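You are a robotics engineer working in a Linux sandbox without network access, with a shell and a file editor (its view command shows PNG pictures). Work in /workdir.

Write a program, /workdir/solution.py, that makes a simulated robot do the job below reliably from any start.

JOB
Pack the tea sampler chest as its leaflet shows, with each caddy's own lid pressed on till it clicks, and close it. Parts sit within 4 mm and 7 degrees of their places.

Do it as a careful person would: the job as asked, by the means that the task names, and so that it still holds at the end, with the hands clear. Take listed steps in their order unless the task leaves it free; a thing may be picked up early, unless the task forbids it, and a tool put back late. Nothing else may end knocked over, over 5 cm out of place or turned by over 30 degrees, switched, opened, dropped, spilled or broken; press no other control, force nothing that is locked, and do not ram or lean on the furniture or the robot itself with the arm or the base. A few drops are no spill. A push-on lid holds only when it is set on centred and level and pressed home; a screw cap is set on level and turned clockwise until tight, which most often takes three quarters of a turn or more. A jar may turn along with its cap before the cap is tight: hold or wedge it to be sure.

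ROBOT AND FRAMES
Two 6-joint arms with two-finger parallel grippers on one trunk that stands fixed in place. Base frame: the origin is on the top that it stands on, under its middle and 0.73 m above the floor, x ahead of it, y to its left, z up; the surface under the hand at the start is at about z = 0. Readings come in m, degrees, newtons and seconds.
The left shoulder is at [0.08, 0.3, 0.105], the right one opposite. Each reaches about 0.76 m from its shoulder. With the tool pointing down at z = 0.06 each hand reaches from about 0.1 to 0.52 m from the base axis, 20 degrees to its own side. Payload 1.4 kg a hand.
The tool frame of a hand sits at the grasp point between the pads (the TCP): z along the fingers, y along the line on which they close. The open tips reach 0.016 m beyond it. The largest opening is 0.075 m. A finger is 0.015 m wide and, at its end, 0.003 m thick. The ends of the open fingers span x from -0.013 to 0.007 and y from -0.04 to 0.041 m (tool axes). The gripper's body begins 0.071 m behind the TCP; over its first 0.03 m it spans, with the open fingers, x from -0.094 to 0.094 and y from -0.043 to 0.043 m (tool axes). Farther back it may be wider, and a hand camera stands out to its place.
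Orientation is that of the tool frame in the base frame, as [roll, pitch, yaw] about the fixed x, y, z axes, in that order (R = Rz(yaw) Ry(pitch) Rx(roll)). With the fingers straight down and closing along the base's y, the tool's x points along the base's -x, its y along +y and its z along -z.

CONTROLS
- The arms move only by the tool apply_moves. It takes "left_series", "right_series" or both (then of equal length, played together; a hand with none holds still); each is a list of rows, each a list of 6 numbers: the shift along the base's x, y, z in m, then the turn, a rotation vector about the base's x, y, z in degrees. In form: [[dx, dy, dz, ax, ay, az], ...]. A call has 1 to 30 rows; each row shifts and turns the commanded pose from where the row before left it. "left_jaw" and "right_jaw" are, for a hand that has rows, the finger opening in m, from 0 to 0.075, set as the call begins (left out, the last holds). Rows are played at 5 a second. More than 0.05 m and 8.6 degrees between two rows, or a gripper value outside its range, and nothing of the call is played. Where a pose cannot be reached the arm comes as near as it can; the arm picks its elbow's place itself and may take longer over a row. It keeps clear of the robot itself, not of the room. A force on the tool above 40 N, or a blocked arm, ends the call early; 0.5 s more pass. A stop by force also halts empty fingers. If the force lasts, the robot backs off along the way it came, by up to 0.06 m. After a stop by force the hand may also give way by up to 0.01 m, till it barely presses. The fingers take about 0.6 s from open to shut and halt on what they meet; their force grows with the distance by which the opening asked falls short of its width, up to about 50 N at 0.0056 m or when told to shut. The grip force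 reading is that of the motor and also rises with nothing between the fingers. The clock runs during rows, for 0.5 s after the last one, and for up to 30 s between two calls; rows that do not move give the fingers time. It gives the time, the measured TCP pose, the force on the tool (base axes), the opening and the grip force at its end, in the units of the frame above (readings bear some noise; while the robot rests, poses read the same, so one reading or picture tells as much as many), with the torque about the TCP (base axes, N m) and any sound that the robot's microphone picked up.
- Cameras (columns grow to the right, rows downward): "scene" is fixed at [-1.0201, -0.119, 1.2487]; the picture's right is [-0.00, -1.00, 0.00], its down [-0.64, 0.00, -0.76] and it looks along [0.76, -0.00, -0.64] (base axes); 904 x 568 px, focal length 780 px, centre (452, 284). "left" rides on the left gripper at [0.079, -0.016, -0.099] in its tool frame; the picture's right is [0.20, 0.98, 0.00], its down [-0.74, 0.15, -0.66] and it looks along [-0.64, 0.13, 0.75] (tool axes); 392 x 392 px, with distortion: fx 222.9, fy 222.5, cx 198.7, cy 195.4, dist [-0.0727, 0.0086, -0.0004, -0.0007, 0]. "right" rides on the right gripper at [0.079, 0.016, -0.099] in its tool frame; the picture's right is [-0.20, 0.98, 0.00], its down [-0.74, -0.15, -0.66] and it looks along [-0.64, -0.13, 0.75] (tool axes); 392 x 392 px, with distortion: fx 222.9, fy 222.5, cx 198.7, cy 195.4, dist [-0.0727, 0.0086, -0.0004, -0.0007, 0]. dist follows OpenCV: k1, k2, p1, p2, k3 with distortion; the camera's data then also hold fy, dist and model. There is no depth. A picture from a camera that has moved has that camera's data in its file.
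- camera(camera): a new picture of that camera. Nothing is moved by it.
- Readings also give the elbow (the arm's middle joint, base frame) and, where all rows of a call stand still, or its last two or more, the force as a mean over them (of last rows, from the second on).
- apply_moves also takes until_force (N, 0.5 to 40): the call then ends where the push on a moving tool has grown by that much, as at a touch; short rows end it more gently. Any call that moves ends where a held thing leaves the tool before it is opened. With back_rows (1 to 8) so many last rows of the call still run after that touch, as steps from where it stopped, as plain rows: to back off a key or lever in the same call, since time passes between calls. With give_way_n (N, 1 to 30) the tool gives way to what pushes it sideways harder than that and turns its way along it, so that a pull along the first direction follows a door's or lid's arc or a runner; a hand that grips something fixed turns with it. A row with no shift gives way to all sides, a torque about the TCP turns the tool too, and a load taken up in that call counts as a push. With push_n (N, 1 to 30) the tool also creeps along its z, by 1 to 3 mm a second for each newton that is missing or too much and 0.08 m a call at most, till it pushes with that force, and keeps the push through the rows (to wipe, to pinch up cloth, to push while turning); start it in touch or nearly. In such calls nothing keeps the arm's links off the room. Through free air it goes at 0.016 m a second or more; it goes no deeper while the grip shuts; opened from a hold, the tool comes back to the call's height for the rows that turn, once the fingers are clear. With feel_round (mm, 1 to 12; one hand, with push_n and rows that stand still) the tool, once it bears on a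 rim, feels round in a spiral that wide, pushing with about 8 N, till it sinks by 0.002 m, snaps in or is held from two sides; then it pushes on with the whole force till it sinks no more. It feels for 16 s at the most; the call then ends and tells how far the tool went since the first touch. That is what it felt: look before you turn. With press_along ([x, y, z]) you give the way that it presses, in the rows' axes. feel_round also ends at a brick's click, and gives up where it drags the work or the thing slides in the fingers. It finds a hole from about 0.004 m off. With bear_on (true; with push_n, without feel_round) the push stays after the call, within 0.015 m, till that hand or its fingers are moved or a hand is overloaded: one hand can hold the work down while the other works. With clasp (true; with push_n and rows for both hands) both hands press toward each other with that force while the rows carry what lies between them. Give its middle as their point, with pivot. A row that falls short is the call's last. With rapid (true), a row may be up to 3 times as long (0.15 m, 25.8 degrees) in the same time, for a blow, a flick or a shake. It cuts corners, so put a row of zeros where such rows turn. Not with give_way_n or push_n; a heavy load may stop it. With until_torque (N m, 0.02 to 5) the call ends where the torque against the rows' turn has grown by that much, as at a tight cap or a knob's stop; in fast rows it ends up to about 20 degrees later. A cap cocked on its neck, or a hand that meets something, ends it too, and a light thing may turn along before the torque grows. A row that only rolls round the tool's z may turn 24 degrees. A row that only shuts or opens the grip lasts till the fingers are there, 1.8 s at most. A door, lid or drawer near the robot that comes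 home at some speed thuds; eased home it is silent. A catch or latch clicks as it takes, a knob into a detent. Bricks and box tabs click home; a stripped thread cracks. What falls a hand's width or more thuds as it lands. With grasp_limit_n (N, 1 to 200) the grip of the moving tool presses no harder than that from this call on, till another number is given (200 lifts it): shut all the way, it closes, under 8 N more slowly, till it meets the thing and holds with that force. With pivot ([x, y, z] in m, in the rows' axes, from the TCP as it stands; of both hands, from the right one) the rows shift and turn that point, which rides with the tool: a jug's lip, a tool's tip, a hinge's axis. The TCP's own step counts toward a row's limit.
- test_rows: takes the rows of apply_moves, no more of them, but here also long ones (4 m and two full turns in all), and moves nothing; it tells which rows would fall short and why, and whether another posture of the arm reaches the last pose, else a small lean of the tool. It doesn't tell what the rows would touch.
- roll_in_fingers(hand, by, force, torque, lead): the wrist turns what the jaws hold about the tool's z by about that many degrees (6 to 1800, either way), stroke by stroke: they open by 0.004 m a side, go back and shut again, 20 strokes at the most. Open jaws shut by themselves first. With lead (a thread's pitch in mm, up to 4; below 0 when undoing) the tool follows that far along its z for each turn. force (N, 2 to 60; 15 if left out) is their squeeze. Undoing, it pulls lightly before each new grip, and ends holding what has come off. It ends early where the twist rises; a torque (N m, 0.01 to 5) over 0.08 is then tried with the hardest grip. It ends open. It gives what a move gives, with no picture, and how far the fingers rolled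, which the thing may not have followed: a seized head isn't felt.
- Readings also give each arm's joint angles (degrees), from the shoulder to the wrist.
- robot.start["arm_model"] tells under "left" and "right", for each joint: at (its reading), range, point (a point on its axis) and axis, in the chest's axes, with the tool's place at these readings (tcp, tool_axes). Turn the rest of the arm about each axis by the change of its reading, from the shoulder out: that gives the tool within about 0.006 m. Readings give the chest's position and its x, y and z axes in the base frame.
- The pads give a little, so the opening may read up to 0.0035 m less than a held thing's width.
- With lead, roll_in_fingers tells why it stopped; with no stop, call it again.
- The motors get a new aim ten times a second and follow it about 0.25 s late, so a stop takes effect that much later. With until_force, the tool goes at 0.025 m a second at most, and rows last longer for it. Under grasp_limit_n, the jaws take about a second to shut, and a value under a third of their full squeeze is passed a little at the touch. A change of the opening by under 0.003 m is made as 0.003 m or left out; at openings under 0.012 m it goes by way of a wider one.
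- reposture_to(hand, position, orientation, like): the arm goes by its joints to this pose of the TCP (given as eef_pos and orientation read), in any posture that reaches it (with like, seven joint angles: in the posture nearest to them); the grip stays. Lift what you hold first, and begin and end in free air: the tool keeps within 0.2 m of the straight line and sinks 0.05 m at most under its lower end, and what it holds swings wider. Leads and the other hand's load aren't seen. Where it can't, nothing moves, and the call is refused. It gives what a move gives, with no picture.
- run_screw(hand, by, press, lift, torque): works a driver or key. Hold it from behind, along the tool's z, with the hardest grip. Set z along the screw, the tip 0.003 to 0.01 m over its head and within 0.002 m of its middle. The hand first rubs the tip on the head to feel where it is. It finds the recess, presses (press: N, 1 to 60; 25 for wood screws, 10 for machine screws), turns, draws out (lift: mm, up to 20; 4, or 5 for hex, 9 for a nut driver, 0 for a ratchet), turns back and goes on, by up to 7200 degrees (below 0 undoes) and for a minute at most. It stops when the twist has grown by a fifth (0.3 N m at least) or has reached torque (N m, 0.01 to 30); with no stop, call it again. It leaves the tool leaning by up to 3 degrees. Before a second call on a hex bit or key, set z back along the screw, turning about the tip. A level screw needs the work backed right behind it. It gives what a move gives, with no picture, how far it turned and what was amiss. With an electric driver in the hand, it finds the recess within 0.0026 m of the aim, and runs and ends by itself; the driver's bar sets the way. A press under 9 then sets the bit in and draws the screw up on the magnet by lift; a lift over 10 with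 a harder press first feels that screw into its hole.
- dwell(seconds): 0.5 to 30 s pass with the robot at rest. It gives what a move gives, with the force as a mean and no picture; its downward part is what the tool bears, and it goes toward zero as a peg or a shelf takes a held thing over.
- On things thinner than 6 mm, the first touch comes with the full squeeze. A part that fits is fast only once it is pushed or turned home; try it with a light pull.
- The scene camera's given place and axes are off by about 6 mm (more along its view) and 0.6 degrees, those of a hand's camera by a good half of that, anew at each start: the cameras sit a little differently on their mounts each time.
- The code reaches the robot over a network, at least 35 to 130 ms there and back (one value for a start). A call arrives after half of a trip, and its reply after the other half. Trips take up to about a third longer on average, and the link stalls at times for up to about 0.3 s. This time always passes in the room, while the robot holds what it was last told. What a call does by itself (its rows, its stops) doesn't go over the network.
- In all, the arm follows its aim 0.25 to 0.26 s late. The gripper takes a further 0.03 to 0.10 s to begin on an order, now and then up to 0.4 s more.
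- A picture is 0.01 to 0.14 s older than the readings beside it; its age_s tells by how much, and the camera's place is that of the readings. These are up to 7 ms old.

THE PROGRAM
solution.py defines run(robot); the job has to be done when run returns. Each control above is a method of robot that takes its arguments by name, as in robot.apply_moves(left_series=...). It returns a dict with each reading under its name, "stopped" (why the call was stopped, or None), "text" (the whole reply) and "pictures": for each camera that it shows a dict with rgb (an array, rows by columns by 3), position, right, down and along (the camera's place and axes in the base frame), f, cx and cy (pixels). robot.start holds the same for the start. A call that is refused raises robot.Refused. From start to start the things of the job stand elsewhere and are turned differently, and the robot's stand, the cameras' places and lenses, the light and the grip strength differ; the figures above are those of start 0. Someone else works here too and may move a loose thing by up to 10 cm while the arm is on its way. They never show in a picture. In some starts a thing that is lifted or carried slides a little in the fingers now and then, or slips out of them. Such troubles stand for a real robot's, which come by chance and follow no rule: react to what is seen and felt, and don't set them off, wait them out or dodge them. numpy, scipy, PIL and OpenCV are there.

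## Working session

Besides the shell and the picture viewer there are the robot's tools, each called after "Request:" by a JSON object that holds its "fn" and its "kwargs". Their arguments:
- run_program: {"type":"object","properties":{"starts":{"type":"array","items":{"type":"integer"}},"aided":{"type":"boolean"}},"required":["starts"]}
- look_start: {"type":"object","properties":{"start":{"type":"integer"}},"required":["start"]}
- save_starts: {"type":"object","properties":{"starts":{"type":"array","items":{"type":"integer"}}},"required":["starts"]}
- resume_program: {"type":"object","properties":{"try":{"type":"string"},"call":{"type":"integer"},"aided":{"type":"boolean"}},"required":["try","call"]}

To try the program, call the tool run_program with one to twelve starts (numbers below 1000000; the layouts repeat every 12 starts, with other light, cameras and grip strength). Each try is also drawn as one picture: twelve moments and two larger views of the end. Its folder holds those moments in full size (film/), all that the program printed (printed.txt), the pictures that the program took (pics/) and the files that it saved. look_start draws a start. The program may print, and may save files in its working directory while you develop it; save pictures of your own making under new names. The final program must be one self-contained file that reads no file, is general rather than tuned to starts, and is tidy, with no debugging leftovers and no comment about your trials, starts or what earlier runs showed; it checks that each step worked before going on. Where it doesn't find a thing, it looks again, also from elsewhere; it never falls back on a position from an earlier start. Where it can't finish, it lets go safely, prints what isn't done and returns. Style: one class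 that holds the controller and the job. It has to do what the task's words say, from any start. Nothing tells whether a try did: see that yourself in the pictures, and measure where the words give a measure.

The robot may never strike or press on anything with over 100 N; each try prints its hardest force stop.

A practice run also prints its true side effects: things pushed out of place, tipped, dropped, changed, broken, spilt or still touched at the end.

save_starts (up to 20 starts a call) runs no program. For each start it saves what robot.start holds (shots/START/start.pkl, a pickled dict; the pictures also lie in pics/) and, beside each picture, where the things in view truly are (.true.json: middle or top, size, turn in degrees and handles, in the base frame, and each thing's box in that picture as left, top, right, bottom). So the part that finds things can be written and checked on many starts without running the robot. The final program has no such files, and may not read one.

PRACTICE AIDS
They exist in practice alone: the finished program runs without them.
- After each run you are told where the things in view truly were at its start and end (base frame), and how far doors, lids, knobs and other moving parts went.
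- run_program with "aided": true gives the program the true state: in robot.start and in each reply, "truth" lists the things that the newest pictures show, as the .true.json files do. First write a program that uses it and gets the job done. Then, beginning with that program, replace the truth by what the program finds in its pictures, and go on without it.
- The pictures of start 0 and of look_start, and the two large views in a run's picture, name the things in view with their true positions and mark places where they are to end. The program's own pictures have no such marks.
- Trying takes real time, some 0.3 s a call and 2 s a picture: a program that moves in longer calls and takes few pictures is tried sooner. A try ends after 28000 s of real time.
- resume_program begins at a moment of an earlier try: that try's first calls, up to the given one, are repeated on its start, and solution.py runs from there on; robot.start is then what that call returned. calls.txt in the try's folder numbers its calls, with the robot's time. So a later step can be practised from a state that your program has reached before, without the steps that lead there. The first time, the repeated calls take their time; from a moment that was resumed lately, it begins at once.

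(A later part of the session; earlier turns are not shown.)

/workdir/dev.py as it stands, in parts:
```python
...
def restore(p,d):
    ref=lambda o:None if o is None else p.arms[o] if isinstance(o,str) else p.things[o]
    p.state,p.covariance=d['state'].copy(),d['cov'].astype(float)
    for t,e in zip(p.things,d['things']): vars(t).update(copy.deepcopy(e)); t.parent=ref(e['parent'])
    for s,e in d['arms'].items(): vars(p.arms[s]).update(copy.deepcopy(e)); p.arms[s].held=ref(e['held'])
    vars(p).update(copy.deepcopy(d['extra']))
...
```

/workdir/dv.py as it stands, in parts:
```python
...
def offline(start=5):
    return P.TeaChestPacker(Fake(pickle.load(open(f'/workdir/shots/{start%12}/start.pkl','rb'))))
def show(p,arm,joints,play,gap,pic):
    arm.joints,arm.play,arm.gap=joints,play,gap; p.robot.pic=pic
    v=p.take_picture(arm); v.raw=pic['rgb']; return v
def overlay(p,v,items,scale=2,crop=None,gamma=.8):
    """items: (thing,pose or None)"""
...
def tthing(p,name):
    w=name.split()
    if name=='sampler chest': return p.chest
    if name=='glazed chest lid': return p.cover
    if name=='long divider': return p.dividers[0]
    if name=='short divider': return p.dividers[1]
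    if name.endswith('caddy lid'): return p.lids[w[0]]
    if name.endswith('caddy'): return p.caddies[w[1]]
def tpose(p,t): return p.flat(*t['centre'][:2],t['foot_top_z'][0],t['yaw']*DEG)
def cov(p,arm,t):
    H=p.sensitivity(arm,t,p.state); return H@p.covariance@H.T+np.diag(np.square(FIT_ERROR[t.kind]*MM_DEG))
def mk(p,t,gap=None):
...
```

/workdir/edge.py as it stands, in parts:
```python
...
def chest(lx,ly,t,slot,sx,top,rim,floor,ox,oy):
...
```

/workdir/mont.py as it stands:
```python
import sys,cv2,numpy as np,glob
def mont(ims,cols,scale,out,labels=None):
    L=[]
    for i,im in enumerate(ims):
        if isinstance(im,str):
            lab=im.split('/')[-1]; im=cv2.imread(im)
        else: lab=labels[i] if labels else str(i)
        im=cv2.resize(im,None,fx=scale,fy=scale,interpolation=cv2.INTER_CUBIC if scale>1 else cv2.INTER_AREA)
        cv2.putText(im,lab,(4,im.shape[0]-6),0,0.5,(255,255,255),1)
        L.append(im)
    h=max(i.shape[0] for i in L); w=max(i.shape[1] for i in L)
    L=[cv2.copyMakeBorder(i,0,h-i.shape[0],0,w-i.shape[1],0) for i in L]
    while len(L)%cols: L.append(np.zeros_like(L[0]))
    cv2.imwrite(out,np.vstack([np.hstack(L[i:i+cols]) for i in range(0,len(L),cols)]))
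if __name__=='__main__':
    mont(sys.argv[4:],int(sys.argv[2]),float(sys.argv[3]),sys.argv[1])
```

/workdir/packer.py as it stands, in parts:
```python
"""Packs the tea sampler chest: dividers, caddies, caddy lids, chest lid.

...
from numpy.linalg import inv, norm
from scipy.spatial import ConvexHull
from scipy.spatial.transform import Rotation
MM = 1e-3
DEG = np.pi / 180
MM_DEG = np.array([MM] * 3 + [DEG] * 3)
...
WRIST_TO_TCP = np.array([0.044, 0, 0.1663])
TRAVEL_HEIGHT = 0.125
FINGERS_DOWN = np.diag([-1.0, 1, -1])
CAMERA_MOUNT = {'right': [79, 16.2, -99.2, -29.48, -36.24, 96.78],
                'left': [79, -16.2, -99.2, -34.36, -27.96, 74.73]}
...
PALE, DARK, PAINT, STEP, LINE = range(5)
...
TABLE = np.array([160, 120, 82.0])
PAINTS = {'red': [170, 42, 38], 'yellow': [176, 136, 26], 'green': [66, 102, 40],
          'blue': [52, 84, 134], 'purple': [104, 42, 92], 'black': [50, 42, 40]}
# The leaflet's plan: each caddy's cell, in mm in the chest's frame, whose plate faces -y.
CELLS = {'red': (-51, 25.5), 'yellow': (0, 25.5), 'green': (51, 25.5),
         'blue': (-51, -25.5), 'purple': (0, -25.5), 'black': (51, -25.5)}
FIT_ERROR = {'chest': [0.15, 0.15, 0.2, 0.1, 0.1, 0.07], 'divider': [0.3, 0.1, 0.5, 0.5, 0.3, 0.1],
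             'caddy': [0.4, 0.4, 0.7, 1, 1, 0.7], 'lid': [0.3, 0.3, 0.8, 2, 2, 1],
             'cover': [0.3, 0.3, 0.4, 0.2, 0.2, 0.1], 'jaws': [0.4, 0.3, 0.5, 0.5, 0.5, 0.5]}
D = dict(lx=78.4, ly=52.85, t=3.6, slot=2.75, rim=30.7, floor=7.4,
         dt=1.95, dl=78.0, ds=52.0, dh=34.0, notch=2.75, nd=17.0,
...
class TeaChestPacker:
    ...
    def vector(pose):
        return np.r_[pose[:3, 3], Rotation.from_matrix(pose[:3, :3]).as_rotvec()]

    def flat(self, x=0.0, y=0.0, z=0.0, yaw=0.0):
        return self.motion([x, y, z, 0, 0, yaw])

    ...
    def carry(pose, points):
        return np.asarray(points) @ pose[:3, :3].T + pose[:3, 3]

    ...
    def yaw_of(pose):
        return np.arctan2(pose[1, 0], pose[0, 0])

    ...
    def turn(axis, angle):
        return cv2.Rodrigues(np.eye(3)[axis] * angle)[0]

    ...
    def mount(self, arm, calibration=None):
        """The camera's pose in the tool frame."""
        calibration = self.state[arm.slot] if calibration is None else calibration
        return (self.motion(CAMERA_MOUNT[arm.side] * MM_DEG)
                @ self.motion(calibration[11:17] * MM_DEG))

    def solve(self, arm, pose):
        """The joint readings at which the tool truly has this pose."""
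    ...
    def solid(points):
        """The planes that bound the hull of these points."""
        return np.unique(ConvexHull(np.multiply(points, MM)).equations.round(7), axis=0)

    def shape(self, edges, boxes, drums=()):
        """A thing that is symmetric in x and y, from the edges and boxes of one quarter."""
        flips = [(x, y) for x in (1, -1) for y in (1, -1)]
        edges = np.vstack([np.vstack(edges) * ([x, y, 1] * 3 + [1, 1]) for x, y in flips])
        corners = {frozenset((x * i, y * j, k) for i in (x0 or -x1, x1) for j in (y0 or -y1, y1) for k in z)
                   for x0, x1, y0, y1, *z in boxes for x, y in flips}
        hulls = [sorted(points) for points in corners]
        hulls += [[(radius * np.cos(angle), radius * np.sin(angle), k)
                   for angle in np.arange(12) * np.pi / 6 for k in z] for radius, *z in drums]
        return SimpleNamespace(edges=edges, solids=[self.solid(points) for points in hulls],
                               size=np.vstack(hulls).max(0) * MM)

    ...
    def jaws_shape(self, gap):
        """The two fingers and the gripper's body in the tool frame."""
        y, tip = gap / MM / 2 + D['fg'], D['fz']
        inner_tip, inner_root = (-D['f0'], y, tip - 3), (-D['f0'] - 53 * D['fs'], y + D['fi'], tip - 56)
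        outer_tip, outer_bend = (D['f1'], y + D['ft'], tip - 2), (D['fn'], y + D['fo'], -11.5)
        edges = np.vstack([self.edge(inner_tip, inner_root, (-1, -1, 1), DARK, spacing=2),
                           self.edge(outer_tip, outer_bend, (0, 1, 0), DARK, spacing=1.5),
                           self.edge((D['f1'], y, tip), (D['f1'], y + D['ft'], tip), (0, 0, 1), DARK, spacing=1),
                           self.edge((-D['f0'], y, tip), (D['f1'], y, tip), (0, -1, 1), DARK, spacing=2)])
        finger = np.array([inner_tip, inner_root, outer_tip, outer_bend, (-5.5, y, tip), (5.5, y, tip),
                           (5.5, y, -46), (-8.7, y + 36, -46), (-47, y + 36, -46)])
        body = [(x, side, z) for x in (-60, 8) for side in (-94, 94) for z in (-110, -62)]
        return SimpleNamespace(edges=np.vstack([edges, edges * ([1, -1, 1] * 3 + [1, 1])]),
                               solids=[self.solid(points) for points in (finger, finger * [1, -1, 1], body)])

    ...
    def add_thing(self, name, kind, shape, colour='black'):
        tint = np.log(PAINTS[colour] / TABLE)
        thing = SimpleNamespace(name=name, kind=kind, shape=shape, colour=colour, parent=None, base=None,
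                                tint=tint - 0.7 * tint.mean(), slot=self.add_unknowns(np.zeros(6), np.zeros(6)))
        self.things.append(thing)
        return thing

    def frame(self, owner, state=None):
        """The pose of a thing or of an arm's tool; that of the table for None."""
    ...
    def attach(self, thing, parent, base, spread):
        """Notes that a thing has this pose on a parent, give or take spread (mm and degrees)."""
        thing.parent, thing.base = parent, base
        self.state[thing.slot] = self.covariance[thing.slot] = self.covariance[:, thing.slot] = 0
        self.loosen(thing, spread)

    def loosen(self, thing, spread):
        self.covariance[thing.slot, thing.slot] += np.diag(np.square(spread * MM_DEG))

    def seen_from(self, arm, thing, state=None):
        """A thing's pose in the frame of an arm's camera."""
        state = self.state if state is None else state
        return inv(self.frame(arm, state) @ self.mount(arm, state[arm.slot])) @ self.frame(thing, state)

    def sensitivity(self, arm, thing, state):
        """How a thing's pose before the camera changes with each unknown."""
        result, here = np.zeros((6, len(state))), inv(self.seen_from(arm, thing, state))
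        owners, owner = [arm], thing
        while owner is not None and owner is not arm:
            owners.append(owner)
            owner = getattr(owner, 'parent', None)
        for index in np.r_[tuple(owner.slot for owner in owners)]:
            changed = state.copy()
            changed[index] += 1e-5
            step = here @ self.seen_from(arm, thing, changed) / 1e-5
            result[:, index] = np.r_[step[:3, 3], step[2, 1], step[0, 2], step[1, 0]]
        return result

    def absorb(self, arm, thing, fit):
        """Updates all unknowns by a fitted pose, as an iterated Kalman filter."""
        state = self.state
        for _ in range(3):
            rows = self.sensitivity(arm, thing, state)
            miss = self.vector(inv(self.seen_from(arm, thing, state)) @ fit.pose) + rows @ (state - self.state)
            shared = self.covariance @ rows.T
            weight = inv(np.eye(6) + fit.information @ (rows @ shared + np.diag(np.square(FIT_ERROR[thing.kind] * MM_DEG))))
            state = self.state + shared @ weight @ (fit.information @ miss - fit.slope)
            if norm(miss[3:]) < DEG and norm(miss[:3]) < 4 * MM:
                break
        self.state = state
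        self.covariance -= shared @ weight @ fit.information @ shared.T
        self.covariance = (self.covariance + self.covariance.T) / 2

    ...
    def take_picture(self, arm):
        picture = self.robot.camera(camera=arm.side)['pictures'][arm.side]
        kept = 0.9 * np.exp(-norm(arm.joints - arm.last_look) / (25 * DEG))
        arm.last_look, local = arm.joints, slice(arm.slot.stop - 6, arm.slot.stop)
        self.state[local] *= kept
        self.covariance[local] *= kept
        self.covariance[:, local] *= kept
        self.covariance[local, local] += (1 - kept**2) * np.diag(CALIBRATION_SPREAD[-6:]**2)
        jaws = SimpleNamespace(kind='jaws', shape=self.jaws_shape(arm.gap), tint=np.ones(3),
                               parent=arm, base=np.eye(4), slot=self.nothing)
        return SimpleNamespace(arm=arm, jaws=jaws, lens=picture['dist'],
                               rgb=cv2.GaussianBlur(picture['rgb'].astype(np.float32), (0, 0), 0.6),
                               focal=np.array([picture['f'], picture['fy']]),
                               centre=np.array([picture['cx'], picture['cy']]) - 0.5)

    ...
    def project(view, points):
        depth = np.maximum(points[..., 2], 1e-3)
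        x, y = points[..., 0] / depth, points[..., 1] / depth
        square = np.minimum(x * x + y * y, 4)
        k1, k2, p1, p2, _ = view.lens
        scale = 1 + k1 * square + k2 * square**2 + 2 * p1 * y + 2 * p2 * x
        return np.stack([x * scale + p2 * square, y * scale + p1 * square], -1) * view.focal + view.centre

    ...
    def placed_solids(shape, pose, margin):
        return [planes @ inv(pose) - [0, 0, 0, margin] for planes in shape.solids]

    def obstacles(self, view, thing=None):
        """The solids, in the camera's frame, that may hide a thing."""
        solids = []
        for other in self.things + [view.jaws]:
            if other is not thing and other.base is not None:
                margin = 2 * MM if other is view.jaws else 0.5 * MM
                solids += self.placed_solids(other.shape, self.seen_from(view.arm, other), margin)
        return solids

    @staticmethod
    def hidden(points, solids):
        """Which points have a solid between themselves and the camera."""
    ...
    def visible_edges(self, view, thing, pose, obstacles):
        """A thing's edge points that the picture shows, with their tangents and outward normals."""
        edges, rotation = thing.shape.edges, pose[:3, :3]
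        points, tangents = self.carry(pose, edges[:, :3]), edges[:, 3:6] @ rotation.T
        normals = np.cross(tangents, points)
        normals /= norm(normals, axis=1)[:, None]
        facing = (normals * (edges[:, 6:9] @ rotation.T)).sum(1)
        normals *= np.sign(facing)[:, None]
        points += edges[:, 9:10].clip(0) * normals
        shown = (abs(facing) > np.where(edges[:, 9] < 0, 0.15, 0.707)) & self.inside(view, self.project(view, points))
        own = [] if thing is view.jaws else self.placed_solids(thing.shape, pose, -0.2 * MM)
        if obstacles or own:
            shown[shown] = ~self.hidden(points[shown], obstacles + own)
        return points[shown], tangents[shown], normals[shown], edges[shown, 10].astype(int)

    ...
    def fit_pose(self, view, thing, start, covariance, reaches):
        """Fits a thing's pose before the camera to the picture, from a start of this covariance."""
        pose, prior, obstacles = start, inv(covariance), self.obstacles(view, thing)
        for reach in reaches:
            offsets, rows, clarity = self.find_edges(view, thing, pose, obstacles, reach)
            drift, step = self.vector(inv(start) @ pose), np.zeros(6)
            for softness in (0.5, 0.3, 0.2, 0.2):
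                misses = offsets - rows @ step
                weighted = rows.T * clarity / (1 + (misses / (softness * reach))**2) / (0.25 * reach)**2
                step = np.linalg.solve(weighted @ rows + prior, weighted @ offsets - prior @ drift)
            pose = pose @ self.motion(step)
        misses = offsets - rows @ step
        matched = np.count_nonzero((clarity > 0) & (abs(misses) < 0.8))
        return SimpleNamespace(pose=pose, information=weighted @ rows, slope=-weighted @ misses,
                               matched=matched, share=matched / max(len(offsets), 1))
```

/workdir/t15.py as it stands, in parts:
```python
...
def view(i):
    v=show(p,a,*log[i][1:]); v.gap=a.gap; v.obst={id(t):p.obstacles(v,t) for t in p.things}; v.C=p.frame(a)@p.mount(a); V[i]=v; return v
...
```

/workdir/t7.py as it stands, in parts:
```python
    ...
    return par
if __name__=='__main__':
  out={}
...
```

View /workdir/v/a.png

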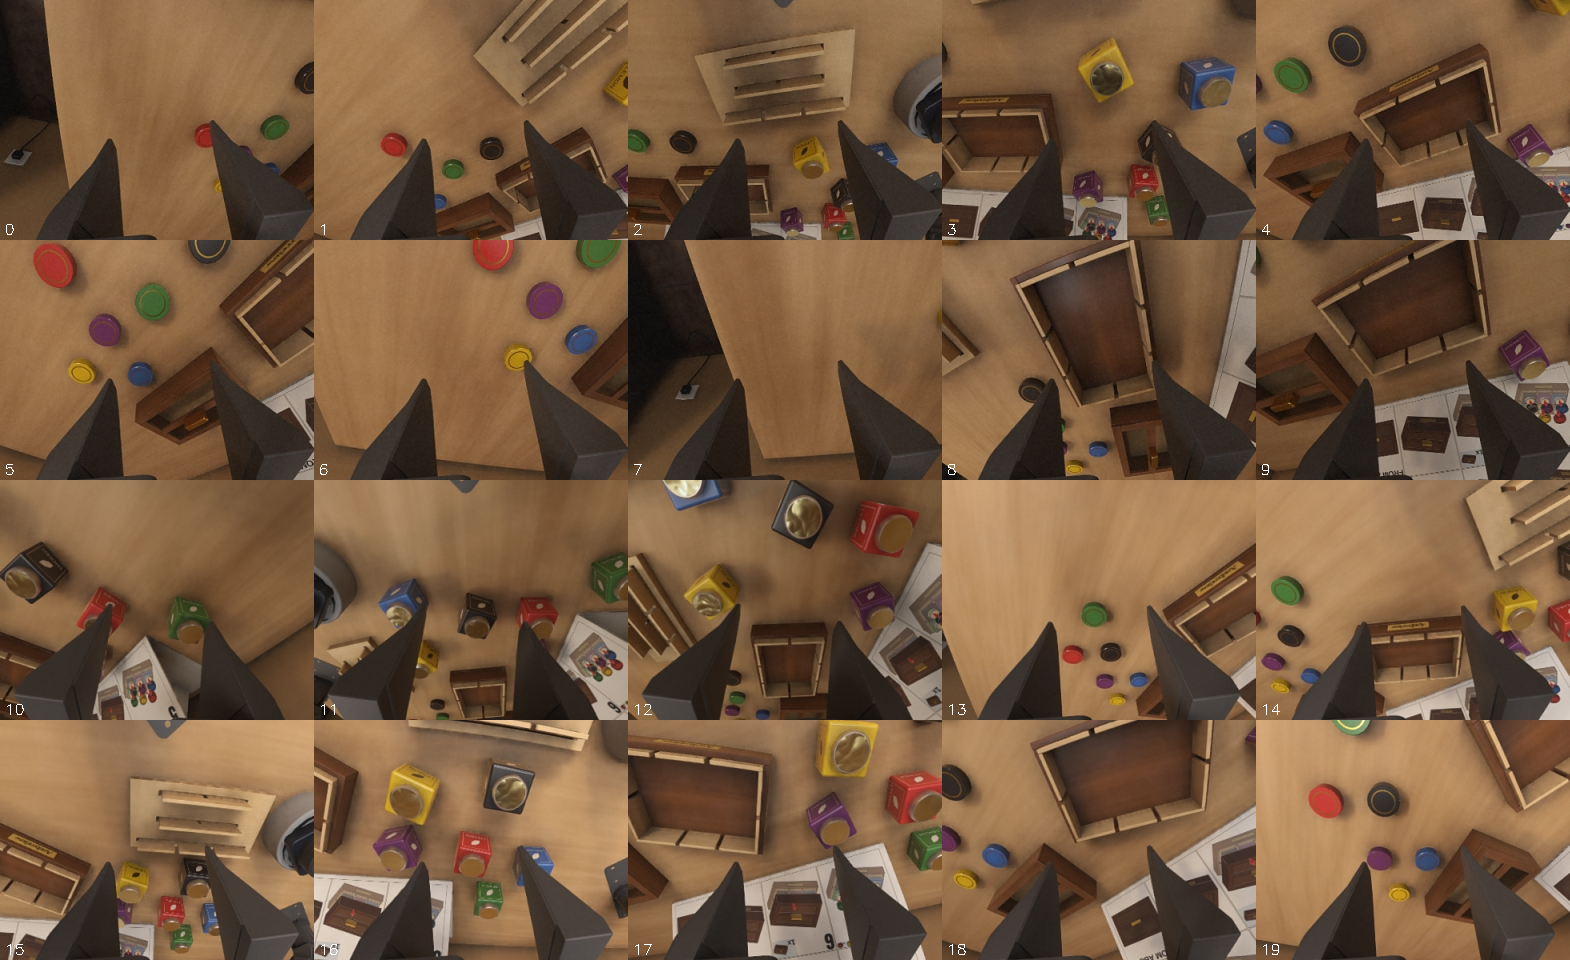

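```bash
cd /workdir && python3 - <<'EOF'
s=open('packer.py').read()
a=s.index("FIT_ERROR = "); b=s.index("D = dict(")
s=s[:a]+'''# The kinds of things.  turns: like positions in a full turn; error: how well a fit tells the pose
# (mm, degrees); level and plan: the height at which it is sought from above, and nested rectangles
# (half length, half width, sign) in which its mark is or is not expected there.
KINDS = {
    'chest': SimpleNamespace(turns=2, error=[0.15, 0.15, 0.2, 0.1, 0.1, 0.07], level=40, mark='ridge',
                             plan=[(80, 54, 1), (73, 48, 0), (62, 36, -1)]),
    'divider': SimpleNamespace(turns=2, error=[0.3, 0.1, 0.5, 0.5, 0.3, 0.1], level=39, mark='ridge',
                               plan=[(1.3, 3, -1), (1, 3, 1)]),
    'caddy': SimpleNamespace(turns=4, error=[0.4, 0.4, 0.7, 1, 1, 0.7], level=33, mark='paint',
                             plan=[(45, 45, -1), (34, 34, 0), (24, 24, 1)]),
    'lid': SimpleNamespace(turns=24, error=[0.3, 0.3, 0.8, 2, 2, 1], level=11, mark='paint',
                           plan=[(32, 32, -1), (24, 24, 0), (17, 17, 1)]),
    'cover': SimpleNamespace(turns=2, error=[0.3, 0.3, 0.4, 0.2, 0.2, 0.1], level=30, mark='wood',
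                             plan=[(115, 90, -1), (95, 70, 0), (85, 60, 1)]),
    'jaws': SimpleNamespace(turns=1, error=[0.4, 0.3, 0.5, 0.5, 0.5, 0.5])}
# How far a thing may have shifted unnoticed: on the table, and in the fingers.
RESTING = np.array([4, 4, 0.2, 0.2, 0.2, 5.0])
SLIPPING = np.array([3, 0.3, 3, 1, 6, 0.7])
'''+s[b:]
s=s.replace("np.diag(np.square(FIT_ERROR[thing.kind] * MM_DEG))","self.variance(KINDS[thing.kind].error)")
s=s.replace("""        self.covariance[thing.slot, thing.slot] += np.diag(np.square(spread * MM_DEG))
""","""        self.covariance[thing.slot, thing.slot] += self.variance(spread)

    @staticmethod
    def variance(spread):
        return np.diag(np.square(spread * MM_DEG))
""")
s=s.replace("""                               size=np.vstack(hulls).max(0) * MM)""","""                               hulls=[np.vstack(hulls) * MM], size=np.vstack(hulls).max(0) * MM)""")
s=s.replace("""                               solids=[self.solid(points) for points in (finger, finger * [1, -1, 1], body)])""","""                               hulls=[finger * MM, finger * [1, -1, 1] * MM],
                               solids=[self.solid(points) for points in (finger, finger * [1, -1, 1], body)])""")
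s=s.replace("""'purple': [104, 42, 92], 'black': [50, 42, 40]}""","""'purple': [104, 42, 92], 'black': [50, 42, 40]}
SURFACES = {'table': TABLE, 'shade': [110, 82, 58], 'wood': [84, 47, 28], 'paper': [165, 152, 145], **PAINTS}""")
s=s.replace("""                solids += self.placed_solids(other.shape, self.seen_from(view.arm, other), margin)
        return solids
""","""                solids += self.placed_solids(other.shape, self.seen_from(view.arm, other), margin)
        if thing.kind == 'divider' and thing.parent is None:
            solids.append(np.array([[0, 0, 1, -RACK_HEIGHT]]) @ self.camera_pose(view.arm))
        return solids
""")
s=s.replace("def obstacles(self, view, thing=None):","def obstacles(self, view, thing):")
s=s.replace("TRAVEL_HEIGHT = 0.125\n","TRAVEL_HEIGHT = 0.125\nRACK_HEIGHT = 0.022\n")
s=s.replace("""    def seen_from(self, arm, thing, state=None):
        \"\"\"A thing's pose in the frame of an arm's camera.\"\"\"
        state = self.state if state is None else state
        return inv(self.frame(arm, state) @ self.mount(arm, state[arm.slot])) @ self.frame(thing, state)
""","""    def camera_pose(self, arm, state=None):
        state = self.state if state is None else state
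        return self.frame(arm, state) @ self.mount(arm, state[arm.slot])

    def seen_from(self, arm, thing, state=None):
        \"\"\"A thing's pose in the frame of an arm's camera.\"\"\"
        return inv(self.camera_pose(arm, state)) @ self.frame(thing, state)
""")
s=s.replace("""        return SimpleNamespace(arm=arm, jaws=jaws, lens=picture['dist'],""","""        return SimpleNamespace(arm=arm, jaws=jaws, lens=picture['dist'], surfaces=None,""")
s+='''
    # ------------------------------------------------------------------ finding things

    def uncovered(self, view, thing):
        """The pixels that show neither the gripper nor a known thing other than this one."""
        mask = np.ones(view.rgb.shape[:2], np.uint8)
        mask[int(0.75 * len(mask)):] = 0
        for other in self.things + [view.jaws]:
            if other is not thing and other.base is not None:
                for hull in other.shape.hulls:
                    points = self.carry(self.seen_from(view.arm, other), hull)
                    if points[:, 2].min() > 0.02:
                        cv2.fillConvexPoly(mask, cv2.convexHull(self.project(view, points).astype(np.int32)), 0)
        return cv2.erode(mask, np.ones((7, 7)))

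    def surface(self, view, name):
        """The pixels whose colour is nearest to that of the named surface."""
        if view.surfaces is None:
            def tone(rgb):
                logs = np.log(rgb + 10)
                return logs - 0.65 * logs.mean(-1, keepdims=True)
            tones, palette = tone(view.rgb), tone(np.array(list(SURFACES.values()), np.float32))
            for _ in range(2):
                view.surfaces = norm(tones[:, :, None] - palette, axis=3).argmin(2)
                table = view.surfaces[:len(tones) * 2 // 3] < 2
                if table.mean() > 0.1:
                    tones = tones - np.median(tones[:len(table)][table], axis=0) + palette[0]
        return view.surfaces == list(SURFACES).index(name)

    def proposals(self, view, thing):
        """Table poses at which a view from above looks most like the thing."""
        kind, camera, cell = KINDS[thing.kind], self.camera_pose(view.arm), 2 * MM
        middle = camera[:2, 3] + 0.12 * camera[:2, 2] / norm(camera[:2, 2])
        places = middle + cell * np.dstack(np.meshgrid(*[np.arange(-150, 150)] * 2))
        points = self.carry(inv(camera), np.dstack([places, np.full((300, 300), kind.level * MM)]))
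        pixels = self.project(view, points).astype(np.float32)

        def from_above(image):
            return cv2.remap(image.astype(np.float32), pixels, None, cv2.INTER_LINEAR)
        if kind.mark == 'ridge':
            light = np.log(from_above(view.rgb.mean(2)) + 10)
            mark = cv2.morphologyEx(light, cv2.MORPH_TOPHAT, np.ones((5, 5))).clip(0, 0.25) / 0.25
        else:
            mark = from_above(self.surface(view, thing.colour if kind.mark == 'paint' else kind.mark))
        paper = cv2.blur(from_above(self.surface(view, 'paper')), (35, 35)) > 0.25
        mark = cv2.GaussianBlur(mark * from_above(self.uncovered(view, thing)) * ~paper, (0, 0), 1)
        yaws = [0.0] if kind.mark == 'paint' else np.arange(-90, 90, 4) * DEG
        scores = np.array([cv2.filter2D(mark, -1, self.template(thing, yaw, cell), borderType=cv2.BORDER_CONSTANT)
                           for yaw in yaws])
        best, found = scores.max(0), []
        for _ in range(4):
            row, column = np.unravel_index(best.argmax(), best.shape)
            if best[row, column] < 0.15:
                break
            yaw = yaws[scores[:, row, column].argmax()]
            turns = np.arange(0, 90, 18) * DEG if thing.kind == 'caddy' else [0]
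            found += [self.flat(*places[row, column], thing.rest, yaw + turn) for turn in turns]
            best[norm(places - places[row, column], axis=2) < 0.02] = 0
        return found

    def template(self, thing, yaw, cell):
        plan = np.array(KINDS[thing.kind].plan, float)
        plan[:, :2] *= [thing.shape.size[0] if thing.kind == 'divider' else MM, MM]
        half = int(norm(plan[0, :2]) / cell) + 1
        places = abs(cell * np.dstack(np.meshgrid(*[np.arange(-half, half + 1)] * 2)) @ self.turn(2, yaw)[:2, :2])
        signs = np.zeros(places.shape[:2])
        for *sizes, sign in plan:
            signs[(places < sizes).all(2)] = sign
        return (signs > 0) / (signs > 0).sum() - 0.6 * (signs < 0) / (signs < 0).sum()

    def uncertainty(self, arm, thing):
        """The covariance of a thing's pose before the camera."""
        rows = self.sensitivity(arm, thing, self.state)
        return rows @ self.covariance @ rows.T + self.variance(KINDS[thing.kind].error)

    def nearest_turn(self, thing, pose, reference):
        """Of the poses in which the thing looks the same, that nearest to a reference."""
        step = 2 * np.pi / KINDS[thing.kind].turns
        return pose @ self.flat(yaw=step * round(self.yaw_of(inv(pose) @ reference) / step))

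    def track(self, view, thing):
        """Refines a thing's pose from a picture.  Tells whether it shows where it is expected."""
        slack = SLIPPING if thing is view.arm.held else RESTING
        start, covariance = self.seen_from(view.arm, thing), self.uncertainty(view.arm, thing)
        narrow, wide = (self.fit_pose(view, thing, start, covariance + self.variance(slack), reaches)
                        for reaches in ((3, 2, 2), (10, 7, 5, 3, 2, 2)))
        fit = wide if wide.matched > 1.05 * narrow.matched else narrow
        if fit.matched < 20 or fit.share < 0.5:
            return False
        if not self.agrees(fit, start, covariance):
            self.loosen(thing, slack)
        self.absorb(view.arm, thing, fit)
        return True

    def agrees(self, fit, expected, covariance):
        pull = fit.information @ self.vector(inv(expected) @ fit.pose) - fit.slope
        pull = np.linalg.solve(np.eye(6) + fit.information @ covariance, pull)
        return pull @ covariance @ pull < 18

    def search(self, view, thing):
        """Seeks a thing all over a picture.  Tells whether it was found."""
        camera, fits = self.camera_pose(view.arm), []
        probe = SimpleNamespace(**{**vars(thing), 'parent': None, 'slot': self.nothing})
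        for probe.base in self.proposals(view, thing):
            covariance = self.uncertainty(view.arm, probe) + self.variance(RESTING * [2, 2, 1, 1, 1, 2])
            fits.append(self.fit_pose(view, thing, inv(camera) @ probe.base, covariance, (12, 9, 6, 4, 3, 2, 2)))
        view.fits = fits
        fits = [fit for fit in fits if fit.share > 0.6 and fit.matched > 30]
        if not fits:
            return False
        fit = max(fits, key=lambda fit: fit.share * fit.matched)
        if thing.base is not None:
            expected = self.seen_from(view.arm, thing)
            fit = self.fit_pose(view, thing, self.nearest_turn(thing, fit.pose, expected), covariance, (2,))
        if thing.base is None or not self.agrees(fit, expected, self.uncertainty(view.arm, thing)):
            pose = camera @ fit.pose
            self.attach(thing, None, self.flat(*pose[:2, 3], thing.rest, self.yaw_of(pose)), RESTING * [10, 10, 1, 1, 1, 5])
        self.absorb(view.arm, thing, fit)
        return True
'''
s=s.replace("""parent=None, base=None,
""","""parent=None, base=None,
                                rest=5 * MM if kind == 'divider' else 0.0,
""")
open('packer.py','w').write(s)
d=open('dv.py').read()
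d=d.replace("def cov(p,arm,t):\n    H=p.sensitivity(arm,t,p.state); return H@p.covariance@H.T+np.diag(np.square(FIT_ERROR[t.kind]*MM_DEG))","""def cov(p,arm,t): return p.uncertainty(arm,t)
def load(run):
    return pickle.load(open(f'/workdir/runs/{run}/views.pkl','rb'))
def replay(p,V,full=False):
    e=V['snap']['arms'][V['side']]
    if full:
        import dev; dev.restore(p,V['snap'])
    return show(p,p.arms[V['side']],e['joints'],e['play'],e['gap'],V['pic'])""")
open('dv.py','w').write(d)
EOF
cat > t18.py <<'EOF'
from dv import *
import time
for s in range(12,24):
    V=load(f'008_start{s}'); p=offline(s); out=[]; t0=time.time()
    v=replay(p,V[1]); out.append(p.track(v,v.jaws))
    for i in (7,6,5,4,3,10,11,12):
        v=replay(p,V[i])
        if p.chest.base is not None and p.track(v,p.chest): out.append('T')
        else:
            ok=p.search(v,p.chest); out.append(('S' if ok else '-')+str([(int(f.matched),round(float(f.share),2)) for f in v.fits][:2]).replace(' ',''))
    tr=[t for t in V[12]['truth'] if t['name']=='sampler chest']
    print(s,*out,(p.vector(inv(tpose(p,tr[0]))@p.frame(p.chest))/MM_DEG).round(1) if tr and p.chest.base is not None else None,round(time.time()-t0,1))
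    pickle.dump((p.state,p.covariance,p.chest.base),open(f'v/cal{s}.pkl','wb'))
EOF
python3 t18.py
```

```text
12 True S[(201,0.98),(168,0.75)] T T T T T T T [ 3.8  7.2 -0.   0.1  0.   0.2] 1.1
13 True S[(336,0.97),(243,0.67)] T T T T T T T [-6.9 -4.4 -0.  -0.   0.   0.2] 1.0
14 True S[(334,0.95),(227,0.64)] T T T T T T S[(409,0.85),(204,0.46)] [-10.4 -31.1   0.    0.1  -0.1  -2.9] 1.6
15 True S[(240,0.98),(220,0.89)] T -[] T T T T T [-9.3  0.8 -0.  -0.   0.1  0.4] 1.4
16 True S[(305,0.85),(213,0.56)] T T T T T T T [ 1.2  5.5 -0.  -0.1  0.2  0.5] 1.1
17 True S[(333,1.0),(135,0.28)] T T T T T T T [ -5.8 -13.7  -0.   -0.   -0.1  -0.8] 1.0
18 True S[(403,0.87),(177,0.37)] T T T T T T T [ 0.2  9.4 -0.   0.1 -0.   0.2] 1.0
19 True S[(234,0.87),(200,0.75)] T T T T T T T [-6.1  3.4 -0.   0.1  0.1  0.2] 1.0
20 True S[(413,0.89),(205,0.41)] T T T T T T T [-0.5  2.1 -0.  -0.   0.  -0.4] 1.0
21 True S[(430,0.97),(233,0.61)] T T T T T T T [-3.3 -7.9 -0.  -0.1  0.  -0. ] 1.1
22 True S[(342,0.97),(248,0.68)] T T T T T T T [-16.6  -6.    0.    0.    0.2   0.3] 1.0
23 True S[(276,0.97),(216,0.54)] T T T T T T T [-15.   -7.1   0.    0.    0.3  -0.1] 1.1
```

```bash
cd /workdir && python3 - <<'EOF'
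s=open('packer.py').read()
s=s.replace("""        matched = np.count_nonzero((clarity > 0) & (abs(misses) < 0.8))
        return SimpleNamespace(pose=pose, information=weighted @ rows, slope=-weighted @ misses,
                               matched=matched, share=matched / max(len(offsets), 1))
""","""        matched = (clarity > 0) & (abs(misses) < 0.9)
        level = rows[:, :2] / (norm(rows[:, :3], axis=1)[:, None] + 1e-9)
        share = eigh(level[matched].T @ level[matched] + np.eye(2), level.T @ level + np.eye(2))[0][0]
        return SimpleNamespace(pose=pose, information=weighted @ rows, slope=-weighted @ misses,
                               matched=matched.sum(), share=share)
""")
s=s.replace("from scipy.spatial import ConvexHull","from scipy.linalg import eigh\nfrom scipy.spatial import ConvexHull")
open('packer.py','w').write(s)
d=open('dv.py').read()
d+='''
def truths(V):
    T={}
    for v in V:
        for t in v['truth'] or []:
            k=t['name']
            if k=='short divider' and any(o['name']==k and abs(np.subtract(o['centre'],t['centre'])).max()>.01 for o in T.values() if o is T.get(k)): k+='2'
            T.setdefault(k,t)
    return T
def errors(p,T,G=np.eye(4)):
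    """estimated minus true, in the thing's frame; G: true->est"""
    out={}
    for t in p.things:
        if t.base is None: continue
        c=[x for x in T.values() if tthing(p,x['name']) is not None and tthing(p,x['name']).name==t.name]
        if not c: continue
        E=p.frame(t); M=min((G@tpose(p,x) for x in c),key=lambda M:norm(M[:2,3]-E[:2,3]))
        out[t.name+('2' if t is p.dividers[2] else '')]=p.vector(inv(p.nearest_turn(t,M,E))@E)/MM_DEG
    return out
'''
open('dv.py','w').write(d)
EOF
cat > t19.py <<'EOF'
from dv import *
import time,sys
from multiprocessing import Pool
def one(s):
    V=load(f'008_start{s}'); p=offline(s); t0=time.time(); T=truths(V); rec=[]; txt=''
    v=replay(p,V[1]); p.track(v,v.jaws)
    for i in (7,6,10,11):
        v=replay(p,V[i]); (p.chest.base is not None and p.track(v,p.chest)) or p.search(v,p.chest)
    G=p.frame(p.chest)@inv(tpose(p,T['sampler chest']))
    for i in (9,8,7,6,5,4,3,2):
        v=replay(p,V[i])
        for t in p.things:
            if t.base is not None: p.track(v,t)
        for t in p.things:
            if t.base is None:
                ok=p.search(v,t); C=p.camera_pose(v.arm)
                c=[G@tpose(p,x) for x in T.values() if tthing(p,x['name']) and tthing(p,x['name']).name==t.name]
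                for f in v.fits: rec.append((t.kind,min([norm((C@f.pose)[:2,3]-M[:2,3])+(t.kind=='caddy')*abs(p.yaw_of(inv(p.nearest_turn(t,M,C@f.pose))@C@f.pose))*.05 for M in c]+[9]),f.matched,f.share,s,i,t.name))
    E=errors(p,T,G)
    bad={k:e[[0,1,5]].round(0).tolist() for k,e in E.items() if norm(e[:2])>4 or (abs(e[5])>3 and 'lid' not in k)}
    return f"{s} missing {[t.name for t in p.things if t.base is None]} bad {bad} {time.time()-t0:.0f}s",rec
if __name__=='__main__':
    with Pool(2) as P_: R=P_.map(one,range(12,24))
    for r in R: print(r[0])
    rec=sum((r[1] for r in R),[]); pickle.dump(rec,open('v/rec.pkl','wb'))
    for k in ('divider','caddy','lid','cover'):
        g=[r for r in rec if r[0]==k and r[1]<.006 and r[2]>30]; b=[r for r in rec if r[0]==k and r[1]>.009 and r[1]<9 and r[2]>30]
        print(k,'good',len(g),np.percentile([r[3] for r in g],[5,25,50,75]),'bad',len(b),[(int(r[2]),round(float(r[3]),2),*r[4:]) for r in sorted(b,key=lambda r:-r[3])[:5]])
EOF
OMP_NUM_THREADS=1 python3 t19.py
```

```text
12 missing ['black caddy'] bad {'short divider': [367.0, 227.0, -13.0], 'short divider2': [-107.0, 398.0, 79.0], 'green caddy': [-7.0, -7.0, 42.0], 'yellow lid': [4.0, -1.0, -7.0]} 21s
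13 missing ['long divider'] bad {'short divider': [25.0, 34.0, 0.0], 'green caddy': [0.0, -4.0, -7.0]} 21s
14 missing ['chest lid'] bad {'short divider': [227.0, 428.0, 75.0], 'red lid': [5.0, -2.0, -2.0], 'yellow lid': [5.0, -2.0, -5.0], 'green lid': [4.0, -2.0, 5.0], 'blue lid': [5.0, 1.0, 7.0], 'purple lid': [4.0, -1.0, 6.0]} 23s
15 missing ['blue caddy'] bad {'short divider': [380.0, 342.0, 13.0], 'short divider2': [206.0, 366.0, 66.0], 'green caddy': [-3.0, 2.0, 4.0], 'red lid': [5.0, -1.0, -0.0], 'yellow lid': [5.0, -2.0, 5.0], 'blue lid': [4.0, 0.0, 0.0], 'purple lid': [4.0, -1.0, -6.0]} 16s
16 missing ['green caddy', 'chest lid'] bad {'long divider': [274.0, 387.0, 60.0], 'short divider': [428.0, 259.0, -8.0], 'purple caddy': [1.0, 1.0, -7.0], 'black caddy': [3.0, 2.0, -4.0]} 19s
17 missing ['chest lid'] bad {'red caddy': [2.0, 2.0, 5.0], 'green caddy': [-0.0, 1.0, -5.0], 'black caddy': [8.0, 3.0, -16.0], 'red lid': [4.0, -2.0, -0.0], 'yellow lid': [5.0, -2.0, 1.0], 'blue lid': [5.0, -0.0, -1.0], 'purple lid': [5.0, 1.0, 7.0]} 21s
18 missing [] bad {'long divider': [222.0, 349.0, 85.0], 'short divider': [26.0, 36.0, -0.0], 'red caddy': [-2.0, 2.0, 5.0], 'yellow lid': [4.0, 2.0, 2.0], 'purple lid': [4.0, 1.0, 6.0], 'black lid': [4.0, 1.0, 0.0], 'chest lid': [1.0, 4.0, 0.0]} 18s
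19 missing ['short divider', 'green caddy'] bad {'purple caddy': [1.0, 4.0, 4.0], 'black caddy': [402.0, -334.0, 13.0], 'red lid': [7.0, 1.0, 2.0], 'yellow lid': [7.0, -1.0, -7.0], 'green lid': [4.0, -1.0, -2.0], 'blue lid': [5.0, 2.0, -6.0], 'purple lid': [3.0, 3.0, 5.0], 'chest lid': [-0.0, 5.0, 1.0]} 18s
20 missing ['long divider'] bad {'green caddy': [-2.0, 7.0, 8.0], 'blue caddy': [-3.0, 3.0, 1.0], 'red lid': [6.0, 2.0, 5.0], 'yellow lid': [6.0, 3.0, 5.0], 'green lid': [4.0, -2.0, 1.0], 'blue lid': [4.0, 4.0, 6.0], 'purple lid': [6.0, 1.0, 7.0], 'chest lid': [-1.0, 5.0, 1.0]} 22s
21 missing ['long divider'] bad {'short divider': [168.0, 78.0, -6.0], 'short divider2': [-28.0, 33.0, 0.0], 'black caddy': [1.0, -0.0, -5.0]} 17s
22 missing [] bad {} 19s
23 missing ['red caddy', 'green caddy'] bad {'long divider': [389.0, 290.0, 55.0], 'short divider2': [40.0, 31.0, 1.0], 'purple caddy': [-5.0, -3.0, 7.0], 'black caddy': [452.0, -262.0, 30.0], 'red lid': [5.0, -2.0, -6.0], 'yellow lid': [4.0, 2.0, 4.0]} 16s
divider good 23 [0.62 0.67 0.88 0.95] bad 352 [(40, 1.0, 16, 8, 'short divider'), (40, 1.0, 16, 8, 'short divider'), (56, 0.98, 15, 8, 'short divider'), (100, 0.93, 15, 6, 'short divider'), (66, 0.89, 13, 5, 'short divider')]
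caddy good 283 [0.54 0.66 0.74 0.8 ] bad 1465 [(44, 0.83, 18, 4, 'green caddy'), (32, 0.75, 19, 7, 'black caddy'), (32, 0.75, 19, 7, 'black caddy'), (32, 0.74, 12, 5, 'green caddy'), (77, 0.73, 13, 5, 'green caddy')]
lid good 181 [0.7  0.83 0.92 0.98] bad 8 [(34, 0.53, 16, 5, 'black lid'), (37, 0.46, 12, 7, 'black lid'), (37, 0.44, 12, 7, 'black lid'), (38, 0.42, 12, 7, 'black lid'), (31, 0.39, 16, 6, 'black lid')]
cover good 11 [0.89 0.91 0.92 0.98] bad 125 [(142, 0.6, 13, 6, 'chest lid'), (97, 0.52, 14, 6, 'chest lid'), (137, 0.46, 17, 8, 'chest lid'), (68, 0.46, 12, 8, 'chest lid'), (44, 0.45, 22, 9, 'chest lid')]
```

```bash
cd /workdir && python3 - <<'EOF'
s=open('packer.py').read()
a=s.index("    def search(self, view, thing):")
s=s[:a]+'''    def best_fit(self, view, thing):
        """The most convincing fit of a thing anywhere on the table in this picture, or None."""
        camera, fits = self.camera_pose(view.arm), []
        probe = SimpleNamespace(**{**vars(thing), 'parent': None, 'slot': self.nothing})
        for probe.base in self.proposals(view, thing):
            covariance = self.uncertainty(view.arm, probe) + self.variance(RESTING * [2, 2, 1, 1, 1, 2])
            start = inv(camera) @ (probe.base if thing.base is None
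                                   else self.nearest_turn(thing, probe.base, self.frame(thing)))
            fits.append(self.fit_pose(view, thing, start, covariance, (9, 6, 4, 3, 2, 2)))
        view.fits = fits
        fits = [fit for fit in fits if fit.share > 0.55 and fit.evidence > KINDS[thing.kind].proof]
        return max(fits, key=lambda fit: fit.evidence, default=None)

    def search(self, views, thing):
        """Seeks a thing all over some pictures.  Tells whether it was found."""
        fits = [fit for fit in (self.best_fit(view, thing) for view in views) if fit]
        if not fits:
            return False
        fit = max(fits, key=lambda fit: fit.evidence)
        arm = fit.view.arm
        if thing.base is None or not self.agrees(fit, self.seen_from(arm, thing), self.uncertainty(arm, thing)):
            pose = self.camera_pose(arm) @ fit.pose
            self.attach(thing, None, self.flat(*pose[:2, 3], thing.rest, self.yaw_of(pose)), RESTING * [10, 10, 1, 1, 1, 5])
        self.absorb(arm, thing, fit)
        return True
'''
s=s.replace("""        jaws = SimpleNamespace(kind='jaws'""","""        arm = SimpleNamespace(**vars(arm))
        jaws = SimpleNamespace(kind='jaws'""")
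s=s.replace("""        owners, owner = [arm], thing
        while owner is not None and owner is not arm:
            owners.append(owner)
            owner = getattr(owner, 'parent', None)
        for index in np.r_[tuple(owner.slot for owner in owners)]:
""","""        indices, owner = set(np.r_[arm.slot]), thing
        while owner is not None:
            indices.update(np.r_[owner.slot])
            owner = getattr(owner, 'parent', None)
        for index in indices:
""")
s=s.replace("""        return SimpleNamespace(pose=pose, information=weighted @ rows, slope=-weighted @ misses,
                               matched=matched.sum(), share=share)
""","""        evidence = np.where(matched, clarity, -1) @ norm(rows[:, :3], axis=1) * 3.5 * MM
        return SimpleNamespace(view=view, pose=pose, information=weighted @ rows, slope=-weighted @ misses,
                               matched=matched.sum(), share=share, evidence=evidence)
""")
s=s.replace("mark='ridge',\n","mark='ridge', proof=0,\n").replace("mark='paint',\n","mark='paint', proof=0,\n").replace("mark='wood',\n","mark='wood', proof=0,\n")
s=s.replace("np.where(edges[:, 9] < 0, 0.15, 0.707))","np.where(edges[:, 9] >= 0, 0.707, np.where(edges[:, 10] == LINE, 0.3, 0.15)))")
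s=s.replace("            if best[row, column] < 0.15:","            if best[row, column] < 0.2:")
open('packer.py','w').write(s)
EOF
cat > t19.py <<'EOF'
from dv import *
import time,sys
from multiprocessing import Pool
def one(s):
    V=load(f'008_start{s}'); p=offline(s); t0=time.time(); T=truths(V); rec=[]; txt=''
    v=replay(p,V[1]); p.track(v,v.jaws)
    for i in (7,6,10,11):
        v=replay(p,V[i]); (p.chest.base is not None and p.track(v,p.chest)) or p.search([v],p.chest)
    G=p.frame(p.chest)@inv(tpose(p,T['sampler chest']))
    vs=[replay(p,V[i]) for i in range(2,12)]
    for t in p.things[1:]:
        ok=p.search(vs,t)
        c=[G@tpose(p,x) for x in T.values() if tthing(p,x['name']) and tthing(p,x['name']).name==t.name]
        for i,v in enumerate(vs):
            C=p.camera_pose(v.arm)
            for f in v.fits: rec.append((t.kind,min([norm((C@f.pose)[:2,3]-M[:2,3])+(t.kind=='caddy')*abs(p.yaw_of(inv(p.nearest_turn(t,M,C@f.pose))@C@f.pose))*.03 for M in c]+[9]),round(f.evidence),round(float(f.share),2),s,i+2,t.name,f.pose,norm(f.pose[:3,3])))
    E=errors(p,T,G)
    bad={k:e[[0,1,5]].round(0).tolist() for k,e in E.items() if norm(e[:2])>8 or (abs(e[5])>4 and 'lid' not in k)}
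    return f"{s} missing {[t.name for t in p.things if t.base is None]} bad {bad} {time.time()-t0:.0f}s",rec
if __name__=='__main__':
    with Pool(2) as P_: R=P_.map(one,range(12,24))
    for r in R: print(r[0])
    rec=sum((r[1] for r in R),[]); pickle.dump(rec,open('v/rec.pkl','wb'))
    for k in ('divider','caddy','lid','cover'):
        g={}
        for r in rec:
            if r[0]==k and r[1]<.01 and r[3]>.55: g[r[4],r[6]]=max(g.get((r[4],r[6]),-999),r[2])
        b=[r for r in rec if r[0]==k and r[1]>.015 and r[1]<9 and r[3]>.55]
        print(k,'good',len(g),np.percentile(list(g.values()),[0,5,25,50,75]),'bad',len(b),[r[2:7] for r in sorted(b,key=lambda r:-r[2])[:6]])
EOF
OMP_NUM_THREADS=1 python3 t19.py
```

```text
12 missing ['black caddy'] bad {'short divider2': [-84.0, -15.0, -90.0], 'green caddy': [-1.0, 4.0, 24.0]} 36s
13 missing ['chest lid'] bad {'short divider2': [30.0, 43.0, -0.0]} 41s
14 missing ['black caddy', 'chest lid'] bad {'short divider2': [-196.0, -362.0, -88.0]} 39s
15 missing ['green caddy', 'blue caddy', 'chest lid'] bad {} 36s
16 missing ['green caddy', 'chest lid'] bad {'short divider2': [249.0, 301.0, -2.0]} 37s
17 missing ['chest lid'] bad {} 37s
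18 missing ['green caddy'] bad {} 40s
19 missing ['green caddy'] bad {'short divider2': [-74.0, -383.0, -76.0], 'purple caddy': [-24.0, -6.0, 30.0], 'black caddy': [400.0, -335.0, 15.0]} 33s
20 missing ['long divider', 'black caddy'] bad {'short divider2': [361.0, 249.0, 1.0]} 43s
21 missing ['chest lid'] bad {'black caddy': [1.0, -1.0, -5.0]} 43s
22 missing ['chest lid'] bad {'green caddy': [23.0, 6.0, 36.0]} 40s
23 missing ['green caddy'] bad {'short divider2': [384.0, 270.0, -9.0]} 42s
divider good 23 [319.  339.4 377.5 407.  440. ] bad 152 [(336, 0.79, 20, 10, 'short divider'), (332, 0.79, 20, 10, 'short divider'), (266, 0.89, 13, 5, 'short divider'), (248, 0.86, 13, 5, 'short divider'), (217, 0.57, 21, 10, 'long divider'), (213, 0.57, 21, 10, 'long divider')]
caddy good 60 [ 36.    80.45 184.75 249.   316.5 ] bad 209 [(72, 0.65, 21, 4, 'black caddy'), (69, 0.63, 15, 4, 'purple caddy'), (68, 0.59, 12, 5, 'red caddy'), (68, 0.57, 15, 4, 'red caddy'), (64, 0.65, 15, 4, 'purple caddy'), (62, 0.76, 19, 4, 'purple caddy')]
lid good 67 [ 83.  106.8 165.5 214.  255. ] bad 41 [(12, 0.6, 15, 5, 'green lid'), (6, 0.56, 12, 10, 'black lid'), (6, 0.63, 22, 5, 'black lid'), (3, 0.64, 14, 10, 'yellow lid'), (0, 1.0, 13, 10, 'red lid'), (0, 1.0, 14, 10, 'yellow lid')]
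cover good 5 [303.  340.6 491.  585.  632. ] bad 1 [(26, 0.6, 23, 3, 'chest lid')]
```

```bash
cd /workdir && cat > t20.py <<'EOF'
from dv import *
import sys
def prep(s):
    V=load(f'008_start{s}'); p=offline(s); T=truths(V)
    v=replay(p,V[1]); p.track(v,v.jaws)
    for i in (7,6,10,11):
        v=replay(p,V[i]); (p.chest.base is not None and p.track(v,p.chest)) or p.search([v],p.chest)
    G=p.frame(p.chest)@inv(tpose(p,T['sampler chest'])); return V,p,T,G
if __name__=='__main__':
  ims=[]
  for s,i,name in ((13,8,'glazed chest lid'),(17,8,'glazed chest lid'),(20,4,'long divider'),(13,4,'short divider'),(14,5,'small black caddy'),(12,5,'small black caddy'),(15,5,'small blue caddy'),(19,5,'small green caddy')):
    V,p,T,G=prep(s); v=replay(p,V[i]); t=tthing(p,name); p.best_fit(v,t); pr=p.proposals(v,t)
    M=inv(p.camera_pose(v.arm))@G@tpose(p,T[name]); f=p.fit_pose(v,t,M,p.variance(RESTING),(6,4,3,2,2))
    print(s,name,'true fit',round(f.evidence),round(f.share,2),'props',[(round(f.evidence),round(float(f.share),2),round(norm((f.pose-M)[:3,3])*1e3)) for f in v.fits][:10],[round(norm((q-G@tpose(p,T[name]))[:2,3])*1e3) for q in pr][::5 if t.kind=='caddy' else 1])
    ims.append(overlay(p,v,[(t,f.pose)],1)[:300]); pal=np.array(list(SURFACES.values()),np.uint8)[:,::-1]; p.surface(v,'wood'); ims.append(pal[v.surfaces][:300])
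  mont(ims,4,1,'v/a.png')
EOF
python3 t20.py
```

```text
13 glazed chest lid true fit 573 0.99 props [(-429, 0.23, 23), (-593, 0.19, 36), (-409, 0.16, 10), (-477, 0.21, 48)] [27, 37, 11, 46]
17 glazed chest lid true fit 551 0.98 props [(-221, 0.26, 7), (-25, 0.47, 37), (-628, 0.16, 39), (-370, 0.22, 59)] [15, 34, 42, 58]
20 long divider true fit 317 0.75 props [(82, 0.38, 70), (129, 0.49, 73), (109, 0.53, 74), (104, 0.54, 38)] [71, 73, 77, 37]
13 short divider true fit 333 0.55 props [(84, 0.11, 18), (352, 0.9, 33), (119, 0.55, 31), (24, 0.32, 29)] [14, 34, 27, 25]
14 small black caddy true fit 191 0.64 props [(-2, 0.4, 260), (-88, 0.29, 256), (-159, 0.22, 262), (-111, 0.33, 256), (0, 0.4, 259), (-14, 0.34, 258), (-9, 0.37, 257), (-120, 0.32, 252), (-160, 0.22, 245), (-16, 0.41, 257)] [267, 246, 278, 288]
12 small black caddy true fit 105 0.93 props [(-150, 0.14, 137), (-161, 0.12, 136), (-236, 0.13, 133), (-258, 0.11, 133), (-137, 0.13, 136), (-129, 0.24, 151), (-151, 0.18, 152), (-183, 0.17, 148), (-193, 0.14, 151), (-182, 0.14, 151)] [137, 139, 156, 135]
15 small blue caddy true fit 195 0.64 props [] []
19 small green caddy true fit 0 1.0 props [] []
```

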